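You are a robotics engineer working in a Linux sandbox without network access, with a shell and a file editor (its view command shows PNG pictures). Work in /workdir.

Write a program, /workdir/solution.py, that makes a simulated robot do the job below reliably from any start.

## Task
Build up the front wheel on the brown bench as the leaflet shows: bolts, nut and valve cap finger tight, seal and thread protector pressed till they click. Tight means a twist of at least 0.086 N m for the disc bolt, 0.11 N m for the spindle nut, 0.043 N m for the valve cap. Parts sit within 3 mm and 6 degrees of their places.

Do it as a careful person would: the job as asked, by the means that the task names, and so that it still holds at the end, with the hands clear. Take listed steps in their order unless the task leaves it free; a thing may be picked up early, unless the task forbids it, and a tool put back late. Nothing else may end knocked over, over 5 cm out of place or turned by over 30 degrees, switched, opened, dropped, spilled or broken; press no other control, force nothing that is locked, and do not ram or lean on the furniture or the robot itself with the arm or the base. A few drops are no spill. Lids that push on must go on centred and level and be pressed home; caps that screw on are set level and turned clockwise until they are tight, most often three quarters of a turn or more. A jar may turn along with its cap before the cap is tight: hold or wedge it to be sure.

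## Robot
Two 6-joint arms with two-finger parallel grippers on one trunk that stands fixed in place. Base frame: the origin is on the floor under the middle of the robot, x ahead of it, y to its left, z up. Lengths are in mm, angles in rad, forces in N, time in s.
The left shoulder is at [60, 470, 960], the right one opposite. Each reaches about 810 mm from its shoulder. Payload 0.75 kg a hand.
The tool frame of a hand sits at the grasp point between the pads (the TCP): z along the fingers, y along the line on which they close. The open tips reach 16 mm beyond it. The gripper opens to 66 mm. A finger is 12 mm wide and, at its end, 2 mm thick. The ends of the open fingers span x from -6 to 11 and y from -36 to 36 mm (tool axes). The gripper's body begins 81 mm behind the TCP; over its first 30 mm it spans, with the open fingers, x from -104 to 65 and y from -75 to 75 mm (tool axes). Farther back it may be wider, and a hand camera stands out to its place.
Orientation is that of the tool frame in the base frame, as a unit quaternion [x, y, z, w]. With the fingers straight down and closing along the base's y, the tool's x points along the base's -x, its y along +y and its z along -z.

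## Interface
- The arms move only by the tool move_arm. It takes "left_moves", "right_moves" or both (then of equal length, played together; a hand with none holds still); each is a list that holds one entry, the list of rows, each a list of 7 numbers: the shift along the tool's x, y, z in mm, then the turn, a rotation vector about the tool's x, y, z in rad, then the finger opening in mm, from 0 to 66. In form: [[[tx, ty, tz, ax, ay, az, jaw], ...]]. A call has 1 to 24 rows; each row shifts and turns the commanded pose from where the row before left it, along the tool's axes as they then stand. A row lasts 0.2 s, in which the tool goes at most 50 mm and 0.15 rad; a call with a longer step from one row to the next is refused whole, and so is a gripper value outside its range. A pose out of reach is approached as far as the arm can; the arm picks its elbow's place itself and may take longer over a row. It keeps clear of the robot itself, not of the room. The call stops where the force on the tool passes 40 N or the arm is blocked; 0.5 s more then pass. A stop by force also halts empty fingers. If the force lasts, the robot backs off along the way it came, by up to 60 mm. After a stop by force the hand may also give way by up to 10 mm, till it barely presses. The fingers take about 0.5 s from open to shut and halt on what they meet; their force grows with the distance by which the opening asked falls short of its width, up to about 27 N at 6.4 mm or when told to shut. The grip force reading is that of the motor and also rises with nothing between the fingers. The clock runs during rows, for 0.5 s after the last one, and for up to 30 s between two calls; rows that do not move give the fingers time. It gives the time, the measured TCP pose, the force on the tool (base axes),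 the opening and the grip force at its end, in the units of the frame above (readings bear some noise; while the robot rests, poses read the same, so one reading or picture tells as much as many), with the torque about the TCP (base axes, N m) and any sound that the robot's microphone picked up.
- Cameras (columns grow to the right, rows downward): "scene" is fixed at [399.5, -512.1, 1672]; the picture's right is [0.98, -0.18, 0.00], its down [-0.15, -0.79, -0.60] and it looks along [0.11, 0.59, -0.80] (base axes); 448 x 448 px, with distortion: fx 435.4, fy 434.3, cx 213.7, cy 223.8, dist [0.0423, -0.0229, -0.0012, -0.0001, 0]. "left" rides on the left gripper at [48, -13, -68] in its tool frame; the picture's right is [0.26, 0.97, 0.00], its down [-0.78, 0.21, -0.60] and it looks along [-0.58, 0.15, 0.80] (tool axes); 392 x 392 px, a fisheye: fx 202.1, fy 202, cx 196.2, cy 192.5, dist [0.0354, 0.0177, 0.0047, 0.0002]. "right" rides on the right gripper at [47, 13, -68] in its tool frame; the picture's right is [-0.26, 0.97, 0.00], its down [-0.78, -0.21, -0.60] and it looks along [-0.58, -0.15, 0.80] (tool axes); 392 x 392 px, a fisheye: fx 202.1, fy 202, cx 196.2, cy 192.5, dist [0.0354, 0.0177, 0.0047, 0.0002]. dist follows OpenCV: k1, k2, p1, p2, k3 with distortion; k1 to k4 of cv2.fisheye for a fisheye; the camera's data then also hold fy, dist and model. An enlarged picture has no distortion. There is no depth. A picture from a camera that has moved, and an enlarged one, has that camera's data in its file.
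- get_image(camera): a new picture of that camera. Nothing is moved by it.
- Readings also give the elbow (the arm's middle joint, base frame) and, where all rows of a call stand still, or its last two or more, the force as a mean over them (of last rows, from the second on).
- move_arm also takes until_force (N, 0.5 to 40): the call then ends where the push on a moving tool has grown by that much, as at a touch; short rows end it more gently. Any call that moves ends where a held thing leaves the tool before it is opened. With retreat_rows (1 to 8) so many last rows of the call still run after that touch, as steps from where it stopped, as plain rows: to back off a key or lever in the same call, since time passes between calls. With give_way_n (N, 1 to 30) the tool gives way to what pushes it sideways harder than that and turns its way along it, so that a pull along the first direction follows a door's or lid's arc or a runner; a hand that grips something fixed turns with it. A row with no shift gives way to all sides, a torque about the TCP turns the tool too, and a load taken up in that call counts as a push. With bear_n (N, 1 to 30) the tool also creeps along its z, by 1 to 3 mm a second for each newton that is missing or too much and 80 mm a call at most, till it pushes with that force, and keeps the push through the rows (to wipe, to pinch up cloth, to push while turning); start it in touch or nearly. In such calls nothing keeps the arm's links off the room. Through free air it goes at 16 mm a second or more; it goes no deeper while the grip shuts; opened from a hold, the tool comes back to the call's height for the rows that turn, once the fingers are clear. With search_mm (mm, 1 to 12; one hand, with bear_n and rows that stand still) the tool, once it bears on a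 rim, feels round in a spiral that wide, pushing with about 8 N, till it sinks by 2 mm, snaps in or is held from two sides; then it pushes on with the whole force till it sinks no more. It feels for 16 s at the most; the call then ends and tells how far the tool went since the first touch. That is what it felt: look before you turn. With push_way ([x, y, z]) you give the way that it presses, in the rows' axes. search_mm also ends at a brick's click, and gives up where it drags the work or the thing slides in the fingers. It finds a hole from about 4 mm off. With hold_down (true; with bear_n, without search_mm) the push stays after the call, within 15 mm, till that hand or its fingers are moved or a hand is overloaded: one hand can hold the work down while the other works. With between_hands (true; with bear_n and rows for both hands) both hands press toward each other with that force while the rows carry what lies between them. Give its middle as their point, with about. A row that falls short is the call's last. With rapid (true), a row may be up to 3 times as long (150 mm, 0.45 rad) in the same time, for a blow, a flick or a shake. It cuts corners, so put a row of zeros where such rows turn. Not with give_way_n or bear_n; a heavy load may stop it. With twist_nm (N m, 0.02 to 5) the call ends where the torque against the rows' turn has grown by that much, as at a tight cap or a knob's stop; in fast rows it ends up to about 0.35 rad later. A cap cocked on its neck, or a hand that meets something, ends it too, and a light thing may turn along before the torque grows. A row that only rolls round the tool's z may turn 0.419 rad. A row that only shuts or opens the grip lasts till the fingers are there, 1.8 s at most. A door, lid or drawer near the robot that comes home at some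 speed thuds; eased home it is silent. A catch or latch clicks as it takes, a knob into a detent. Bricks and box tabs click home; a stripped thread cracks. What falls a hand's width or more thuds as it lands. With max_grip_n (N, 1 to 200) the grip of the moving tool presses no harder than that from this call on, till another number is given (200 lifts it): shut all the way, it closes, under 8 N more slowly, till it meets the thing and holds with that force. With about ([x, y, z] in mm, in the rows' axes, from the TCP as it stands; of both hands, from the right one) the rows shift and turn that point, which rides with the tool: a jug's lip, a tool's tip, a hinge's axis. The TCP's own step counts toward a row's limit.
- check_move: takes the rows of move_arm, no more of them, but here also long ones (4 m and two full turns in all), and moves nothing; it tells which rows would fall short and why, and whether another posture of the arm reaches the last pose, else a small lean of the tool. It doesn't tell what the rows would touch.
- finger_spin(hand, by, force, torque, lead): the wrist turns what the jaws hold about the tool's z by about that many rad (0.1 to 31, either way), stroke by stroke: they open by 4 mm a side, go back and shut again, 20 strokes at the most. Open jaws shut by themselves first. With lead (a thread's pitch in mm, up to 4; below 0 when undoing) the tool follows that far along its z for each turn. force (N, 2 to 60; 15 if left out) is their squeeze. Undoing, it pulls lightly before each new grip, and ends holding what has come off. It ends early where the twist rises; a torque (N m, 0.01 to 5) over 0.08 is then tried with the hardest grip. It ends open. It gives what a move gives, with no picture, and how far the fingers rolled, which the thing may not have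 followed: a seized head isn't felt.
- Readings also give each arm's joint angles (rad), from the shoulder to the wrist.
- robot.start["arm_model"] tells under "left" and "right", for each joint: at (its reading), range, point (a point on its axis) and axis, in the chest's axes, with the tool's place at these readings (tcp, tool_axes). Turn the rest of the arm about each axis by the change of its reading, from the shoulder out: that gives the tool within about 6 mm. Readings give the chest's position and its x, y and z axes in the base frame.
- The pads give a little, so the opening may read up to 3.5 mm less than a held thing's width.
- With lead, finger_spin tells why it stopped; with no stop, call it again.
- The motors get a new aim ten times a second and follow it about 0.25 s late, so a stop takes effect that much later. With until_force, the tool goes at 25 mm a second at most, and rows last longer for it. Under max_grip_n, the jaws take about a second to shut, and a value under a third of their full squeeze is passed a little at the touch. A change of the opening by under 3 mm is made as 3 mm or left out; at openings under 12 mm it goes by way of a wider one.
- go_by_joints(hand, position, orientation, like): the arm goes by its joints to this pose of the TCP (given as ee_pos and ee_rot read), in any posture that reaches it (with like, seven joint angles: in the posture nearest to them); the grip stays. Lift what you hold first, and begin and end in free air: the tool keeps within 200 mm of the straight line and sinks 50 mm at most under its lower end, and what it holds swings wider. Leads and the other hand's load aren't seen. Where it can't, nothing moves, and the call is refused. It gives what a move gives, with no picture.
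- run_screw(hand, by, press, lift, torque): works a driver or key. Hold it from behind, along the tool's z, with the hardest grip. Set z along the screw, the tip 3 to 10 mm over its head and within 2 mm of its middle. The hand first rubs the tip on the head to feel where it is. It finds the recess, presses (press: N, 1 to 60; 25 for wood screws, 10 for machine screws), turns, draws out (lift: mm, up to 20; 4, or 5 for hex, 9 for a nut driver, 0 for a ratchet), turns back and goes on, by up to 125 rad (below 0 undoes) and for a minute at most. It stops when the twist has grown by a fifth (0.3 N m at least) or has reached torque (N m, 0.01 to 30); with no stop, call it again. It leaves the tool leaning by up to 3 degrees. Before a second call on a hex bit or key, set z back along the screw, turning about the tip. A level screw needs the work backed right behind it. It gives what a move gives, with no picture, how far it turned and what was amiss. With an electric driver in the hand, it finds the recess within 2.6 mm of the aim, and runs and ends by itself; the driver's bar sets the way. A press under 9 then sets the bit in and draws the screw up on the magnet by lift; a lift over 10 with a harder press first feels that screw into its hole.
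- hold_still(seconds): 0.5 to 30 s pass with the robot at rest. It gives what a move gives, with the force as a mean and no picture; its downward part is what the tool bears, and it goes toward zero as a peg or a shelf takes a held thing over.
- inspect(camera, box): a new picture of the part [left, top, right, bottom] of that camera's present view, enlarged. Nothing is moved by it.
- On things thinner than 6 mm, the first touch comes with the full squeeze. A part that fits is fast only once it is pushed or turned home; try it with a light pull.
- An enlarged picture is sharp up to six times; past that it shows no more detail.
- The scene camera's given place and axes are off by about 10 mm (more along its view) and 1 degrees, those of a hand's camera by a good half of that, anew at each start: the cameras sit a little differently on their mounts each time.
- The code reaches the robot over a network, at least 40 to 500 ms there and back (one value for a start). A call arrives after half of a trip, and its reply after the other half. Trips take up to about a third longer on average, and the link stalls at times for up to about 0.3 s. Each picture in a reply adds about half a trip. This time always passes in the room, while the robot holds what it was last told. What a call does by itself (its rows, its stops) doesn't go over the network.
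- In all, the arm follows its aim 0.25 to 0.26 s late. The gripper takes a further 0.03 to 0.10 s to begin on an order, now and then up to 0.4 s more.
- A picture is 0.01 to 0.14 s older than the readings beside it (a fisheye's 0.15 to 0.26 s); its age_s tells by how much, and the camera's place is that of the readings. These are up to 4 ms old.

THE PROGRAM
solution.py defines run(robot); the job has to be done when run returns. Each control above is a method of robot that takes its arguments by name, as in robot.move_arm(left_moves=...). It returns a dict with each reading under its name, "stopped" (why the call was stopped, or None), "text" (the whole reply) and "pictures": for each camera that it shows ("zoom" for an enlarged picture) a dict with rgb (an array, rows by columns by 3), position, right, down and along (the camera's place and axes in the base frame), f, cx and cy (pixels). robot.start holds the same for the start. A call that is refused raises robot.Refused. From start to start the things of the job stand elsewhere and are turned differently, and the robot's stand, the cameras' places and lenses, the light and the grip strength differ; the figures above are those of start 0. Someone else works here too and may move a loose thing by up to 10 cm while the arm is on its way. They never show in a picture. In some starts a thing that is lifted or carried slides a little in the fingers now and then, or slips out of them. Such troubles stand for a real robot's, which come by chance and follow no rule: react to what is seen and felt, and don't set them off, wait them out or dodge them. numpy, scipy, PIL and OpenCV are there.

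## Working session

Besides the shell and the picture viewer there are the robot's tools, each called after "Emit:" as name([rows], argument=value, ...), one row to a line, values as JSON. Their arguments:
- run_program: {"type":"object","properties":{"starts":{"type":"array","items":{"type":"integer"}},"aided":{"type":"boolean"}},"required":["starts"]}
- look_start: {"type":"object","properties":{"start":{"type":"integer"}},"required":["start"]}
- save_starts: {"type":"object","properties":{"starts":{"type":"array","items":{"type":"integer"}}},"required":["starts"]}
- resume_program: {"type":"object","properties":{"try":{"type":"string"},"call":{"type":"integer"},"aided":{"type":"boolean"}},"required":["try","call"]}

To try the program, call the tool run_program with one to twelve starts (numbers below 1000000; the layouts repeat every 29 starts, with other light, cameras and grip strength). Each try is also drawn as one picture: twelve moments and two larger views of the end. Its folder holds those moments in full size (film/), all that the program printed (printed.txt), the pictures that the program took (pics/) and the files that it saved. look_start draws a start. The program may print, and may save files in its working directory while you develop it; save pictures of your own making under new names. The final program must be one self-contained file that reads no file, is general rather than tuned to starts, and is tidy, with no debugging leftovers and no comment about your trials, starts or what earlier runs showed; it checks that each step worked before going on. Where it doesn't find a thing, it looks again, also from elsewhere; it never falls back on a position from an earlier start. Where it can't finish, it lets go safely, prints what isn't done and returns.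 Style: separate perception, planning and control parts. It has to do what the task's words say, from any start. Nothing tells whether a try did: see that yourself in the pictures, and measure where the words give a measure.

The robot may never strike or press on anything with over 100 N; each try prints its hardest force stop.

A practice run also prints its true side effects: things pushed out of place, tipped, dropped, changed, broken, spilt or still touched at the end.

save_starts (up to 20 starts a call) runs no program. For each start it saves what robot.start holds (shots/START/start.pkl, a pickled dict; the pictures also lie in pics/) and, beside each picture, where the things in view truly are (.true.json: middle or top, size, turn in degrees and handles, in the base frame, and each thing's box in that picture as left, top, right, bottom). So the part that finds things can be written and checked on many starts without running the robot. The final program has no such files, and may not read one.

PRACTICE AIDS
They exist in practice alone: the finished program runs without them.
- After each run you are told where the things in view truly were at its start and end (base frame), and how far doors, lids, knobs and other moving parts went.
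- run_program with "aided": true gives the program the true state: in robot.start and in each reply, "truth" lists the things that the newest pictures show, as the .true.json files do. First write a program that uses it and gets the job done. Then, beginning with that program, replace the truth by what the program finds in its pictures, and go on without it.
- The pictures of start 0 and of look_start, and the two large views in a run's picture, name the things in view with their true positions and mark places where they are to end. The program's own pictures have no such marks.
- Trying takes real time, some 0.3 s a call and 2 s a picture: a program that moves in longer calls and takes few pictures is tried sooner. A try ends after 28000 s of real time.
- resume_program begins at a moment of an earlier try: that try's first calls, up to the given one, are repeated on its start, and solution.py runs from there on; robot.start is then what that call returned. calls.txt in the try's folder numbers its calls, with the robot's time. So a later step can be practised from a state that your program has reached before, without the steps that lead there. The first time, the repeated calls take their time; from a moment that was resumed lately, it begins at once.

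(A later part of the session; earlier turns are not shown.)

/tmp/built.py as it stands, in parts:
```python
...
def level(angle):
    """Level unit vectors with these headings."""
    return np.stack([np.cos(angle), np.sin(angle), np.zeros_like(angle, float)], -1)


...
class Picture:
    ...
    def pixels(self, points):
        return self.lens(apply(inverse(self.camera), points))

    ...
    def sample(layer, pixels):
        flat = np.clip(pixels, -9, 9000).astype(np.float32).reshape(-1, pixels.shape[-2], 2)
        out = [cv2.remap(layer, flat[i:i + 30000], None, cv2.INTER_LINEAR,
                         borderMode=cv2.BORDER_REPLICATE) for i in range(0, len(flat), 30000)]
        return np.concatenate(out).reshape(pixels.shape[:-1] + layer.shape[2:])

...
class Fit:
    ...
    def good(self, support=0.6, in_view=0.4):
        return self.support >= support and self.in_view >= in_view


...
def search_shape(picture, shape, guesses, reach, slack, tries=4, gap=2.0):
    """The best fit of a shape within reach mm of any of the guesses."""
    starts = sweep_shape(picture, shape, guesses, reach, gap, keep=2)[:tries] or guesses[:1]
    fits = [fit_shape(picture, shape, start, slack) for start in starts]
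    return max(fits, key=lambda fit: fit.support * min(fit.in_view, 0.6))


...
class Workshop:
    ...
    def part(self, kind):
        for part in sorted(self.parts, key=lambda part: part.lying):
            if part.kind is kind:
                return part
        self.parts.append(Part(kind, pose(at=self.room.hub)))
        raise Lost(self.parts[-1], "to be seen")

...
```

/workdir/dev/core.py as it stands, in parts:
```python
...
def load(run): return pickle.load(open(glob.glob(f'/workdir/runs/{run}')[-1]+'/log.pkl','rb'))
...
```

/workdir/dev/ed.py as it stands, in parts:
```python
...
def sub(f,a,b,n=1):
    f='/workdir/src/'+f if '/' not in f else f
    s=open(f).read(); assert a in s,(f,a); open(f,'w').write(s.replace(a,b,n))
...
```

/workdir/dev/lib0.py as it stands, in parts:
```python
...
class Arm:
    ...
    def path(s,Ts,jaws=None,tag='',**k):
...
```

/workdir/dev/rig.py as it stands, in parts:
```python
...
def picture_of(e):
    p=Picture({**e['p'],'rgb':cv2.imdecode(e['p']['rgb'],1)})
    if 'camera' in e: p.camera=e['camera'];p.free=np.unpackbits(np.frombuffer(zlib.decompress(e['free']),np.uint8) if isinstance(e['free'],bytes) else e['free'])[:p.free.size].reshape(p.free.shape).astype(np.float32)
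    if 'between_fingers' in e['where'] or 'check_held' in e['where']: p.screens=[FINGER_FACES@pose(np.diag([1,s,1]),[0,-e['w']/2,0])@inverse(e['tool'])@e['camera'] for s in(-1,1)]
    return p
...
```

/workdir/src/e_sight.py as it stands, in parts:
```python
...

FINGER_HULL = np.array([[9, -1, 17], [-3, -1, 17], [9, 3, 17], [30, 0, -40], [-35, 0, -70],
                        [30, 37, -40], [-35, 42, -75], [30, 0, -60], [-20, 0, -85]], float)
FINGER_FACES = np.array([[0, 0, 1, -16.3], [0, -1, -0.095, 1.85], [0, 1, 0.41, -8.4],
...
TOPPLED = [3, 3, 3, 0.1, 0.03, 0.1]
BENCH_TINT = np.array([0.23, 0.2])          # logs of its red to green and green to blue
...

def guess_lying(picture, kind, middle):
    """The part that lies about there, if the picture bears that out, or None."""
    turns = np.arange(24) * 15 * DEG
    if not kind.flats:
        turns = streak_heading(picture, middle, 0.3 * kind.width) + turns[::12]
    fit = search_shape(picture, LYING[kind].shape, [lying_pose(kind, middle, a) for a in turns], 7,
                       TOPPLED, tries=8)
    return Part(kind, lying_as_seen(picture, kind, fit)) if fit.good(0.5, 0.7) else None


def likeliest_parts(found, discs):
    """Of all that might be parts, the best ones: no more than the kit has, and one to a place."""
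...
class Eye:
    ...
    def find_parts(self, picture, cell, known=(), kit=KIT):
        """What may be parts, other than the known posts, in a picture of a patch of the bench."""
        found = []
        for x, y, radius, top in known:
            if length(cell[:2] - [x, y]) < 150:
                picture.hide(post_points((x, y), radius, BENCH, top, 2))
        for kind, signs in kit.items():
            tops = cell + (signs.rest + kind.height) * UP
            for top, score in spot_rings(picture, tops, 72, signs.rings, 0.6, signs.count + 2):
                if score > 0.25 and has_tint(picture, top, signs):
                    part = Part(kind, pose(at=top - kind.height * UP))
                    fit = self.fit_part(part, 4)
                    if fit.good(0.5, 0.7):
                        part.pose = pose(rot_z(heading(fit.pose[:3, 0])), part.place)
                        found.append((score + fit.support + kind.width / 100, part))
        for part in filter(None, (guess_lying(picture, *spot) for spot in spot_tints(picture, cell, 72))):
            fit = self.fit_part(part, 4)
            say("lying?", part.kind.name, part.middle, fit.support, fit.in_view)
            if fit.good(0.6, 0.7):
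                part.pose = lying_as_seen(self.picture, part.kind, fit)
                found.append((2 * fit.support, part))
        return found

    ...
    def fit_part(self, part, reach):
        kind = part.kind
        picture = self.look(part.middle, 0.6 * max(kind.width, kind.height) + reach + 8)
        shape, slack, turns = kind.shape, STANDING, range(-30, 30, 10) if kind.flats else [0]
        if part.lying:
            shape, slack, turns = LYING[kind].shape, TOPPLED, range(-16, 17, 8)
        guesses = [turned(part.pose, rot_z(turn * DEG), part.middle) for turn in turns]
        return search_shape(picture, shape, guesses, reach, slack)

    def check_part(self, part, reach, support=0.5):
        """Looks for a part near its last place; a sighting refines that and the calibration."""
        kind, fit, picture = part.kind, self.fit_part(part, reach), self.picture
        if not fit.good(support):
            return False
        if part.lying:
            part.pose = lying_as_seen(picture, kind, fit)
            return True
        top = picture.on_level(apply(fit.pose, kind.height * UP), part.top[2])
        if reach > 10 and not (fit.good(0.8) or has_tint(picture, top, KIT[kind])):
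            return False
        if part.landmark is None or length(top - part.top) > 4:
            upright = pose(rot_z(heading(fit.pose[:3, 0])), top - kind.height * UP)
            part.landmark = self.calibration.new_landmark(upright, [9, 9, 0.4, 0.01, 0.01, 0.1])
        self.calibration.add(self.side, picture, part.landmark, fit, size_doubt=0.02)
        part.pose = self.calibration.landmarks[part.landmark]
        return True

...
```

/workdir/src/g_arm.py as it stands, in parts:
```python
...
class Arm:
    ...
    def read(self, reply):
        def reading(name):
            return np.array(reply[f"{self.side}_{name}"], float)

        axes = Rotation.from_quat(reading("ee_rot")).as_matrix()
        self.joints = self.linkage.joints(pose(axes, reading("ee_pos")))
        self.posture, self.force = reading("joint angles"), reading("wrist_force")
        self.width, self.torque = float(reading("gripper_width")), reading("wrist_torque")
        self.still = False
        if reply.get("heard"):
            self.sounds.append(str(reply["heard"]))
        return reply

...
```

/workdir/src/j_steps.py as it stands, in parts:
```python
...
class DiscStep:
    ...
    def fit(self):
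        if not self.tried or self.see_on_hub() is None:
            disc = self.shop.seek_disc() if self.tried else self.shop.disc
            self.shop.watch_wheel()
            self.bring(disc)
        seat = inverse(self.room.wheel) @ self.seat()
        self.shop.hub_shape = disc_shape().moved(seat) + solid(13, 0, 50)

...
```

View /tmp/m.png

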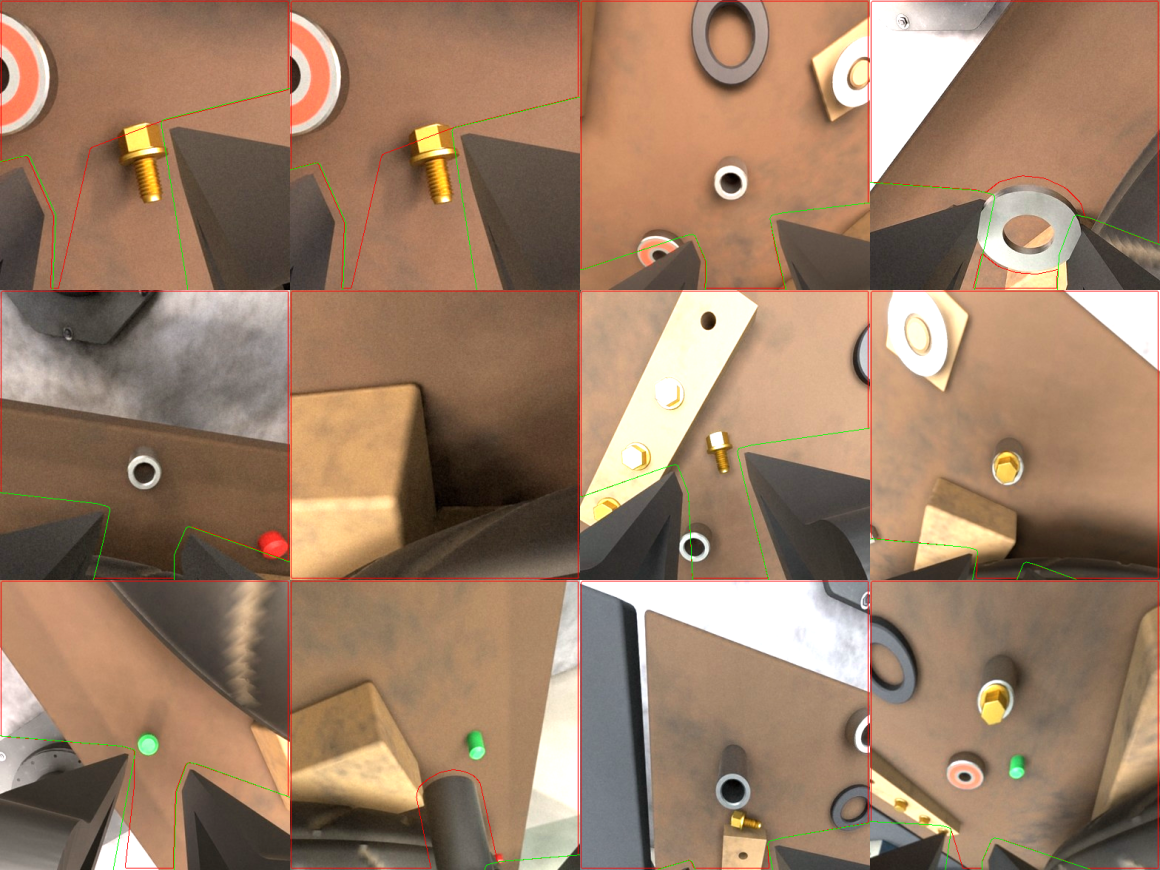

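```bash
cd /workdir/dev; python3 - <<'EOF'
from ed import *
sub('e_sight.py','''[9, 3, 17], [30, 0, -40], [-35, 0, -70],
                        [30, 37, -40], [-35, 42, -75], [30, 0, -60], [-20, 0, -85]], float)''','''[9, 3, 17], [26, 4.5, -40], [-35, 0, -70],
                        [30, 37, -40], [-35, 42, -75], [28, 6, -60], [-20, 0, -85]])''')
sub('e_sight.py','''def guess_lying(picture, kind, middle):
    """The part that lies about there, if the picture bears that out, or None."""
    turns = np.arange(24) * 15 * DEG
''','''def guess_lying(picture, kind, middle):
    """The part that lies about there, on the plain bench, if the picture bears that out, or None."""
    turns = np.arange(24) * 15 * DEG
    around = np.log(picture.sample(picture.rgb, picture.pixels(middle + 27 * level(turns))) + 8.0)
    if np.mean(around[:, 0] - around[:, 2] > BENCH_TINT.sum() / 3) < 0.5:
        return None
''')
sub('e_sight.py','''if fit.good(0.5, 0.7) else None


def likeliest''','''if fit.good(0.45, 0.7) else None


def likeliest''')
sub('e_sight.py','''            if fit.good(0.6, 0.7):
                part.pose = lying''','''            if fit.good(0.5 if kit is DROPPED_KIT else 0.6, 0.7):
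                part.pose = lying''')
sub('e_sight.py','''            shape, slack, turns = LYING[kind].shape, TOPPLED, range(-16, 17, 8)
''','''            shape, slack, turns = LYING[kind].shape, TOPPLED, [*range(-16, 17, 8)]
            turns += [turn + 180 for turn in turns if reach > 10 and not LYING[kind].reversible]
''')
sub('e_sight.py','''        return search_shape(picture, shape, guesses, reach, slack)

    def check_part''','''        return search_shape(picture, shape, guesses, reach, slack, tries=8 if part.lying else 4)

    def check_part''')
sub('e_sight.py','''        if not fit.good(support):
            return False
        if part.lying:''','''        if not fit.good(support - 0.1 * part.lying):
            return False
        if part.lying:''')
sub('g_arm.py','''self.width, self.torque = float(reading("gripper_width")), reading("wrist_torque")
        self.still = False''','''self.width, self.still = float(reading("gripper_width")), False''')
EOF
python3 - <<'EOF'
from rig import *
# bench colour over many runs
v=[]
for r in sorted(glob.glob('/workdir/runs/06[01]_*')):
    L=[e for e in load(os.path.basename(r)) if e['kind']=='pic' and e['where'].endswith('see/check_part/fit_part/look')]
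    o={}
    for e in L[:12]:
        p=picture_of(e);a=np.log(p.sample(p.rgb,p.pixels(e['at']*[1,1,0]+[0,0,749]+27*level(np.arange(24)*15*DEG)))+8.);d=a[:,0]-a[:,2]
        o.setdefault(e['h'],[]).append((np.median(d),np.mean(d>.143)))
    print(r[-11:],{h:np.round(np.median(x,0),2) for h,x in o.items()})
EOF
cat ../src/j_steps.py ../src/k_main.py
```

```text
/060_start1 {}
060_start11 {}
060_start13 {}
060_start15 {}
060_start17 {}
/060_start2 {}
060_start21 {}
060_start26 {}
060_start29 {}
/060_start3 {}
/060_start5 {}
/060_start9 {}
061_start10 {'right': array([0.35, 0.83]), 'left': array([0.33, 1.  ])}
061_start12 {'left': array([0.52, 1.  ]), 'right': array([0.09, 0.35])}
061_start13 {'right': array([0.43, 0.9 ]), 'left': array([0.49, 0.98])}
061_start14 {'right': array([0.42, 0.83]), 'left': array([0.38, 0.98])}
061_start16 {'right': array([0.4 , 0.96]), 'left': array([0.48, 1.  ])}
061_start17 {'right': array([0.36, 0.79]), 'left': array([0.35, 0.83])}
061_start18 {'right': array([0.03, 0.21])}
061_start20 {'left': array([0.52, 1.  ]), 'right': array([0.45, 0.85])}
061_start23 {'left': array([0.44, 0.98]), 'right': array([0.49, 1.  ])}
061_start25 {'right': array([0.53, 1.  ])}
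/061_start4 {'left': array([0.44, 0.98]), 'right': array([0.54, 1.  ])}
/061_start7 {'right': array([0.59, 1.  ]), 'left': array([0.51, 0.94])}
# =====================================================================================
# Control: the steps of the leaflet
# =====================================================================================

class Fitter:
    """Sets parts on the wheel with the left hand and presses them home."""

    def __init__(self, shop):
        self.shop, self.room, self.hand = shop, shop.room, shop.left
        self.arm, self.eye, self.planner = shop.left.arm, shop.left.eye, shop.left.planner
        self.errors = {}        # by how much each threaded part is seen too high

    def on_spindle(self, z):
        return self.room.hub + (z - FLANGE) * UP

    def bring(self, kind, angle=0.0):
        """Fetches a part for the spindle; gives the turn that the hand can make there."""
        self.shop.watch_wheel()
        return self.fetch(kind, self.planner.strokes(
            self.room.hub, (FLANGE, SPINDLE_TOP + kind.toe + 15), kind.width + 9, angle))

    def fetch(self, kind, strokes):
        if not strokes:
            raise Trouble(f"the place of the {kind.name} is out of reach")
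        self.shop.fetch(kind, [stroke.lean for stroke in strokes[:4]
                               if stroke.merit > strokes[0].merit - 0.1])
        say("fetched", kind.name, self.hand.lean / DEG)
        return min(strokes, key=lambda stroke: abs(stroke.lean - self.hand.lean))

    def feel_face(self, tool):
        """How much higher than in this pose the held part meets the face beside its hole."""
        arm, beside = self.arm, shifted(tool, -9 * level(yaw_of(tool)))
        arm.move(shifted(beside, 4 * UP))
        arm.approach(shifted(beside, -4 * UP))
        error = (arm.at(self.hand.foot) - apply(tool, self.hand.foot))[2]
        arm.follow([shifted(beside, 3 * UP), shifted(beside, 7 * UP), shifted(tool, 7 * UP)])
        say("face", error)
        return np.clip(error, -3, 3)

    def enter(self, mouth, yaw, depth):
        """Feels round for the pin, or the hole, that has its mouth there, and starts the part."""
        arm, hand = self.arm, self.hand

        def sunk():
            return mouth[2] + error - arm.at(hand.foot)[2]

        for count in range(16):
            if count % 4 == 0:
                hand.see_hold()
                error = self.feel_face(hand.tool_for(mouth, yaw)) if hand.part.kind is BOLT else 0
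                tool = hand.tool_for(mouth + error * UP, yaw)
                arm.settle(shifted(tool, 4 * UP), hand.foot, side=0.7, height=1.2)
            offset = -0.75 * np.sqrt(count) * level(yaw + 2.4 * (count - 1))
            arm.approach(shifted(tool, offset - 3 * UP))
            say("try", offset, arm.at(hand.foot) - mouth, sunk())
            if sunk() > 1.2:
                arm.shift((3 - depth) * UP, step=2)
                if sunk() < depth / 2:
                    arm.follow([shifted(arm.goal, by) for by in (*1.5 * level(SIXTHS), 0 * UP)])
                hand.see_hold()
                say("in", arm.at(hand.foot) - mouth, sunk())
                if sunk() > depth / 2:
                    return
            arm.move(shifted(tool, offset + 5 * UP), step=4)
        raise Trouble(f"the {hand.part.kind.name} doesn't go in its place")

    def start(self, name, stroke, mouth, depth=8.0):
        """Sets the held part on the wheel. If it slips out there, it may drop into its place."""
        hand, part = self.hand, self.hand.part
        hover = max(14, SPINDLE_TOP - 6 - mouth[2] - part.kind.toe)
        self.arm.travel(hand.tool_for(mouth + hover * UP, stroke.entry))
        hand.check_grip()
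        try:
            self.enter(mouth, stroke.entry, depth)
        except Lost:
            self.shop.mount(name, part, stroke, mouth)
            hand.let_go(SPINDLE_TOP + 10)
            self.see_height(part, mouth[2] - SEATS[part.kind])
            raise Trouble(f"the {part.kind.name} slipped from the fingers") from None
        self.shop.mount(name, part, stroke, mouth - depth * UP)

    def lower(self, z):
        """Slides the held part down till its underside is at this height."""
        part = self.hand.part
        part.pose[2, 3] = z
        self.arm.move(self.hand.tool_for(part.place, yaw_of(self.arm.goal)), step=4)

    def twist(self, point, yaw, lean, force, offset=0.0):
        """Turns the hand to this heading while its point, kept on the spindle's axis, bears down."""
        arm, start = self.arm, yaw_of(self.arm.goal)
        place = self.on_spindle(arm.at(point)[2]) + offset
        tool = hand_pose(place, start, lean, point)
        return arm.follow([tool] * 3 + poses_round(tool, place, wrap(yaw - start)),
                          push=-force * UP, point=point)

    def tamp(self, stroke, opening, top, done):
        """Bears down with a fingertip on each side of the spindle, harder and harder."""
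        arm, force, offset = self.arm, 12, np.zeros(3)
        arm.grip(opening)
        for _ in range(12):
            arm.settle(hand_pose(self.on_spindle(top + 6), stroke.middle, stroke.lean), side=1,
                       height=2)
            arm.shift(-7 * UP, step=3)
            for yaw in (stroke.first, stroke.last, stroke.middle):
                stopped = self.twist(TOE, yaw, stroke.lean, force, offset)
                miss = arm.at(TOE) - self.on_spindle(top)
                offset[:2] = np.clip(offset[:2] - 0.5 * miss[:2], -4, 4)
                say("tamp", force, miss, top + miss[2], arm.force)
                if stopped or done(top + miss[2]) or length(miss[:2]) > 3.5:
                    break
            arm.relax()
            force, top = min(force + 3 * (miss[2] > -1.5), 28), top + miss[2]
            if done(top) and (self.clicked() or miss[2] > -0.7):
                break
        arm.rise(max(top, SPINDLE_TOP) + 10)

    def see_height(self, part, above):
        """Looks, from other sides if need be, for a part that is at most so far over its seat."""
        seat = SEATS[part.kind]
        self.arm.jaw = self.arm.OPEN
        for _, tool in self.planner.views(part.place * [1, 1, 0] + 885 * UP, 160)[:12:3]:
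            self.arm.travel(tool)
            if self.eye.check_height(part, seat - 2, seat + above):
                return part.place[2] - seat
        raise Lost(part, "to be seen in its place")

    def check_seat(self, part):
        if self.see_height(part, 6) > 2.5:
            raise Trouble(f"the {part.kind.name} stands proud of its seat")

    def slip_on(self, kind):
        """Carries a loose part down the spindle, as far as the fingers can follow it."""
        if kind not in self.shop.mounted:
            self.start(kind, self.bring(kind), self.on_spindle(SPINDLE_TOP))
            self.lower(max(SEATS[kind] + 1, SPIGOT + 4 - kind.toe))
            self.hand.let_go(SPINDLE_TOP)
        with suppress(Lost if kind is TUBE else ()):    # deep in the hub it may be out of sight
            self.check_seat(self.shop.mounted[kind][0])

    def start_bearing(self):
        """Works the tight bearing down the spindle by twisting it to and fro."""
        arm, hand, stroke, force = self.arm, self.hand, self.bring(BEARING, 50 * DEG), 8
        self.start(BEARING, stroke, self.on_spindle(SPINDLE_TOP))
        self.lower(884)
        for count in range(24):
            before = arm.at(TOE)[2]
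            self.twist(hand.foot, (stroke.first, stroke.last)[count % 2], stroke.lean, force)
            say("twist", force, arm.at(hand.foot) - self.on_spindle(0), arm.force, arm.width)
            force += 1.5 * (before - arm.at(TOE)[2] < 1.5)
            if arm.at(TOE)[2] < SPIGOT + 1 or force > 19 or not hand.holds():
                break
        arm.relax()
        hand.let_go(SPINDLE_TOP)

    def fit_bearing(self):
        if BEARING not in self.shop.mounted:
            self.start_bearing()
        part, stroke = self.shop.mounted[BEARING]
        self.see_height(part, 40)
        self.tamp(stroke, 16, part.top[2], lambda top: top < BEARING_TOP + 1.2)
        self.check_seat(part)

    def fit_seal(self):
        arm, hand = self.arm, self.hand
        if SEAL not in self.shop.mounted:
            stroke = self.bring(SEAL, 20 * DEG)
            arm.sounds.clear()
            self.start(SEAL, stroke, self.on_spindle(SPINDLE_TOP))
            arm.settle(hand.tool_for(self.on_spindle(SPIGOT + 5), stroke.entry), hand.foot)
            self.lower(SPIGOT - 1)
            hand.let_go(SPINDLE_TOP)
        self.click_home(*self.shop.mounted[SEAL], opening=26)

    def fit_protector(self):
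        arm, hand = self.arm, self.hand
        if PROTECTOR not in self.shop.mounted:
            stroke = self.bring(PROTECTOR, 20 * DEG)
            arm.sounds.clear()
            self.start(PROTECTOR, stroke, self.on_spindle(SPINDLE_TOP), 5)
            for force in takewhile(lambda _: not self.clicked() and hand.holds(), (6, 10, 14, 18)):
                self.twist(hand.foot, stroke.entry, stroke.lean, force)
                say("push", force, arm.at(hand.foot) - self.on_spindle(0), arm.force, arm.width)
            arm.relax()
            hand.let_go(SPINDLE_TOP + 12)
        self.click_home(*self.shop.mounted[PROTECTOR], opening=3)

    def clicked(self):
        return any(word in sound for sound in self.arm.sounds for word in ("snap", "click"))

    def click_home(self, part, stroke, opening):
        if not self.clicked():
            with suppress(Lost):    # while it's loose it may lie askew
                self.see_height(part, 14)
            self.tamp(stroke, opening, part.top[2], lambda _: self.clicked())
        if not self.clicked():
            raise Trouble(f"the {part.kind.name} doesn't click home")
        self.check_seat(part)

    def turn(self, part, stroke):
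        """Makes one clockwise stroke and swings back; tells whether the fingers had the part."""
        arm, kind, thread = self.arm, part.kind, THREADS[part.kind]
        swing, spread = stroke.tools(part.place, part.place[2] + thread.toe), stroke.spread(stroke.first)
        if not arm.is_at(swing[0], PAD, 1.6, 1.2):
            arm.settle(swing[0], PAD, side=1.6, height=1.2)
        opening = arm.jaw
        if not -4.5 < arm.grip(thread.pinch + spread) - kind.width - spread < 5.5:
            say("missed", arm.width, arm.at(PAD) - apply(swing[0], PAD))
            arm.grip(opening)
            return False
        say("grip", arm.width, arm.at(PAD) - apply(swing[0], PAD))
        arm.jaw = thread.pinch
        stopped = arm.follow(swing[1:], **({} if stroke.brace is None else {"twist_nm": 2}))
        say("  end", arm.width, arm.at(PAD) - apply(swing[-1], PAD), yaw_of(arm.tool) / DEG, arm.force, arm.torque[2])
        back = [tool for tool in swing[::-1] if wrap(yaw_of(tool) - yaw_of(arm.goal)) > 0.02]
        arm.follow(back or swing[:1], opening=opening)
        return not stopped or "left the tool" in stopped    # the fingers slide off a tight part

    def gauge(self, part, stroke):
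        """The height of a threaded part, seen the same way every time, or None."""
        seen, z, thread = Part(part.kind, part.pose), part.place[2], THREADS[part.kind]
        toe = thread.catch + thread.toe + 2 + 60 * max(0, stroke.lean - 20 * DEG)
        self.arm.move(stroke.tools(part.place, toe)[0])
        return seen.place[2] if self.eye.check_height(seen, z - 4, z + 5) else None

    def screw(self, part, stroke):
        """Turns a part down to its seat, and on till the fingers have long been slipping on it."""
        arm, kind, seat, thread = self.arm, part.kind, SEATS[part.kind], THREADS[part.kind]
        feed, heights, misses = thread.pitch * (stroke.first - stroke.last) / (2 * np.pi), [], 0
        say("stroke", stroke.lean / DEG, stroke.first / DEG, stroke.last / DEG, stroke.brace)
        arm.jaw = 1.15 * kind.width + 8 + stroke.spread(stroke.first)
        arm.travel(stroke.tools(part.place, SPINDLE_TOP + 5)[0])
        while len(heights) < 16 and misses < 4:
            height = self.gauge(part, stroke)
            if height is None:
                misses += 2
            else:
                heights.append(height)
                error = self.errors.setdefault(part, np.clip(height - thread.catch, -2, 2))
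                part.pose[2, 3] = np.clip(height - error / 2, seat, thread.catch)
                if is_tight(heights, thread.pitch) and height - error < seat + 1.6:
                    return arm.rise(SPINDLE_TOP + 10)
            strokes = np.ceil(thread.pitch / feed - 0.1)
            while strokes and misses < 4:
                if self.turn(part, stroke):
                    strokes, misses = strokes - 1, max(0, misses - 0.2)
                    part.pose[2, 3] = max(seat, part.place[2] - feed)
                else:
                    misses += 1
        if not heights:
            raise Lost(part, "to be seen in its place")
        raise Trouble(f"the {kind.name} doesn't come tight")

    def start_thread(self, name, stroke, mouth, depth):
        self.start(name, stroke, mouth, depth)
        self.lower(THREADS[self.hand.part.kind].catch - 1)
        self.hand.let_go(SPINDLE_TOP - 5)

    def fit_bolt(self, number):
        if number not in self.shop.mounted:
            self.shop.watch_wheel()
            mouth = apply(self.room.wheel, BOLT_HOLES[number] + DISC_THICKNESS * UP)
            self.start_thread(number, self.fetch(BOLT, self.planner.bolt_strokes(mouth)), mouth, 10)
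        self.screw(*self.shop.mounted[number])

    def fit_nut(self):
        if NUT not in self.shop.mounted:
            self.start_thread(NUT, self.bring(NUT, 120 * DEG), self.on_spindle(SPINDLE_TOP), 6)
        self.screw(*self.shop.mounted[NUT])

    def find_valve(self):
        self.shop.watch_wheel()
        stem = Part(STEM, pose(at=apply(self.room.wheel, VALVE) - STEM.height * UP))
        for _, tool in self.planner.views(stem.top, 150)[:12:3]:
            self.arm.travel(tool)
            if self.eye.check_part(stem, 6):
                say("valve", stem.top - apply(self.room.wheel, VALVE))
                return stem.top
        raise Trouble("the valve isn't to be seen")

    def fit_cap(self):
        if CAP not in self.shop.mounted:
            mouth = self.find_valve()
            stroke = self.fetch(CAP, self.planner.strokes(mouth, (870, 900), 22, 150 * DEG))
            self.start_thread(CAP, stroke, mouth, 5)
        self.screw(*self.shop.mounted[CAP])


def is_tight(heights, pitch):
    """Whether a part, measured after each turn's worth of strokes, has stopped sinking."""
    near_end = np.flatnonzero(np.array(heights) < np.mean(heights[-2:]) + 0.5 * pitch)[0]
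    rate = (heights[0] - heights[near_end]) / near_end if near_end else pitch / 2
    return (len(heights) - 1 - near_end) * rate > 1.3 * pitch


class DiscStep:
    """Carries the brake disc to the hub and works it into its seat."""
    WEIGHT = 6.0

    def __init__(self, shop):
        self.shop, self.room = shop, shop.room
        self.arm, self.eye, self.planner = shop.left.arm, shop.left.eye, shop.left.planner
        self.tried = []         # the places where it has been gripped

    def fit(self):
        if not self.tried or self.see_on_hub() is None:
            disc = self.shop.seek_disc() if self.tried else self.shop.disc
            self.shop.watch_wheel()
            self.bring(disc)
        seat = inverse(self.room.wheel) @ self.seat()
        self.shop.hub_shape = disc_shape().moved(seat) + solid(13, 0, 50)

    def see_on_hub(self):
        self.arm.jaw = self.arm.OPEN
        for _, tool in self.planner.views(self.room.hub, 190)[:9:3]:
            self.arm.travel(tool)
            disc = self.eye.find_disc_on_hub(self.room.wheel)
            if disc is not None:
                return disc
        return None

    def check_grip(self):
        if self.arm.width < 18:
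            raise Trouble("the brake disc isn't in the fingers")

    def bring(self, disc):
        arm = self.arm
        plan = plan_disc(self.planner, disc, rest_points(self.shop.disc), self.tried)
        self.tried.append(apply(disc, plan[0][:3, 3]) if plan else disc[:3, 3])
        if plan is None:
            raise Trouble("no way to carry the brake disc")
        grip, release = plan
        say("plan", plan_disc.note)
        disc = self.take(disc, grip)
        if arm.shift(disc_lift(self.room, disc), step=5):
            self.check_grip()
            self.let_go(disc @ grip)
            raise Trouble("something holds the brake disc down")
        try:
            self.set_down(release)
        except Trouble:
            self.check_grip()
            arm.rise(SPINDLE_TOP + 20)
            self.set_down(disc @ grip)
            raise

    def take(self, disc, grip):
        """Grips the disc by its inner ring; gives its pose as seen from close by."""
        arm = self.arm
        arm.jaw = 33
        arm.travel(nudged(disc @ grip, [0, 0, -45, 0, 0, 0]))
        disc = self.eye.check_disc([disc @ pose(rot_z(a * DEG)) for a in (0, -3, 3, -6, 6)], 15)
        if disc is None:
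            raise Trouble("the brake disc isn't where it was")
        arm.settle(nudged(disc @ grip, [0, 0, -24, 0, 0, 0]), DISC_PAD, side=1.5, height=2)
        arm.settle(disc @ grip, DISC_PAD, side=1, height=1)
        arm.grip(0)
        self.check_grip()
        arm.load = apply(inverse(arm.tool) @ disc, post_points((0, 0), 110, -15, 0, 2))
        arm.weight = self.WEIGHT
        self.room.posts.pop("disc", None)
        return disc

    def set_down(self, tool):
        arm = self.arm
        self.check_grip()
        arm.travel(shifted(tool, 55 * UP), step=20)
        self.check_grip()
        say("over", arm.width, arm.at(DISC_PAD) - apply(arm.goal, DISC_PAD), self.eye.look(arm.at(), 100) and "")
        arm.settle(shifted(tool, 48 * UP), DISC_PAD, side=2.2, height=3)
        arm.settle(shifted(tool, 6 * UP), DISC_PAD, side=2, height=2)
        self.let_go(tool)

    def let_go(self, tool):
        arm = self.arm
        arm.move(tool, step=2)
        arm.weight /= 2
        arm.move(tool)
        say("down", arm.width, arm.at(DISC_PAD) - apply(tool, DISC_PAD))
        arm.load, arm.weight = (), 0.0
        arm.grip(31)
        arm.move(nudged(tool, [0, 0, -25, 0, 0, 0]), step=5)
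        arm.rise(SPINDLE_TOP + 10)

    def seat(self):
        """Pulls the disc by a spoke onto the spigot and its holes over the hub's; gives its pose."""
        arm, grip = self.arm, spoke_grip(self.planner)
        for attempt in range(10):
            seat, disc = self.room.wheel @ pose(at=DISC_THICKNESS * UP), self.see_on_hub()
            if disc is None:
                raise Trouble("the brake disc isn't on the hub")
            miss = twist_between(seat, disc)
            say("disc", miss / [1, 1, 1, DEG, DEG, DEG])
            centred = length(miss[:3]) < 2.2 and tilt_of(disc) < 0.8 * DEG
            if centred and length(miss[:2]) + 40 * abs(miss[5]) < 0.8 + 0.1 * attempt:
                return disc
            arm.jaw = 24
            arm.travel(shifted(disc @ grip, 40 * UP))
            arm.settle(shifted(disc @ grip, 17 * UP), side=1.2, height=2)
            arm.settle(disc @ grip, side=1, height=2)
            if arm.grip(0) > 8:
                goal = seat @ inverse(disc) @ arm.tool
                goal = shifted(goal, (arm.tool - goal)[2, 3] * UP)
                arm.load, arm.weight = [inverse(grip)[:3, 3]], self.WEIGHT / 2
                if centred:
                    arm.drag(goal, TOE, 4, near=0.3)
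                else:
                    arm.drag(goal, arm.load[0], 14, near=0.3)
                arm.load, arm.weight = (), 0.0
                arm.relax()
            arm.grip(24)
            arm.rise(DISC_TOP + 12)
        raise Trouble("the brake disc doesn't sit in its seat")


# =====================================================================================
# The job
# =====================================================================================

def leaflet(shop):
    """The steps in their order, each with what it achieves."""
    fitter = Fitter(shop)
    return [("finding the wheel", shop.get_bearings),
            ("finding the parts", shop.survey),
            (TUBE.name, partial(fitter.slip_on, TUBE)),
            (BEARING.name, fitter.fit_bearing),
            (SEAL.name, fitter.fit_seal),
            ("brake disc", DiscStep(shop).fit),
            *((f"{BOLT.name} {n + 1}", partial(fitter.fit_bolt, n)) for n in range(4)),
            (COLLAR.name, partial(fitter.slip_on, COLLAR)),
            (WASHER.name, partial(fitter.slip_on, WASHER)),
            (NUT.name, fitter.fit_nut),
            (CAP.name, fitter.fit_cap),
            (PROTECTOR.name, fitter.fit_protector)]


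def carry_out(shop, step):
    """Tries a step a few times; gives the trouble that remains, or None."""
    trouble = None
    for _ in range(7):
        try:
            if trouble is not None:
                shop.recover(trouble)
            return step()
        except Trouble as error:
            say("TROUBLE", error, loud=True)
            trouble = error
        if isinstance(trouble, Missing):
            break
    return trouble


def run(robot):
    shop = Workshop(robot)
    steps = leaflet(shop)
    for index, (_, step) in enumerate(steps):
        trouble = carry_out(shop, step)
        if trouble is not None:
            print(f"Not done, as {trouble}: {', '.join(name for name, _ in steps[index:])}")
            break
    try:
        shop.clear_hands()
        for hand in shop.hands:
            hand.park()
    except Trouble as trouble:
        print(f"The hands aren't clear, as {trouble}")
```

```bash
cd /workdir/dev; sed -i 's/, arm.force, arm.torque\[2\])/, arm.force)/' ../src/j_steps.py; grep -n "torque\b" ../src/*.py | head; echo 9 > maxtrouble; cat upto; cat main.py; timeout 500 python3 mock.py 2 25 2>&1 | tail -8; python3 build.py /tmp/s.py; cp main.py ../solution.py
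```

```text
99
import sys; sys.path.insert(0,'/workdir/dev')
from rig import *
OLD={'bearings':0,'survey':1,'tube':2,'bearing':3,'seal':4,'brought':4,'disc':5}
@guarded
def run(robot):
    shop=auto(robot);S=leaflet(shop)
    shop.mounted=getattr(shop,'mounted',[])
    k=-1 if shop.stage is None else OLD.get(shop.stage,shop.stage)
    for i,(n,f) in list(enumerate(S))[k+1:int(open("/workdir/dev/upto").read())+1]:
        t=carry_out(shop,f)
        if t: raise t
        checkpoint(shop,i)
    shop.clear_hands();[h.park() for h in shop.hands];print('ALL DONE')
2  tub:L35 bea:R20>L30 sea:L25 dis: 1:L45 2:R10>L25 3:R10>L15 4:R10>L5 col:L15 was:L20 nut:R10>L35 cap:L5 pro:!!the thread protector isn't to be seen 27
25  tub:R10>L15 bea:R10>L5 sea:L15 dis: 1:R20>R10>L10 2:R10>L5 3:R10>L10 4:[relay disc bolt left 7.9]L133_R63>L10 col:L10 was:L10 nut:L12>L10 cap:L5 pro:L10 51
undefined set()
long [806, 972, 2105, 2226, 2315, 2522] lines 2775
```

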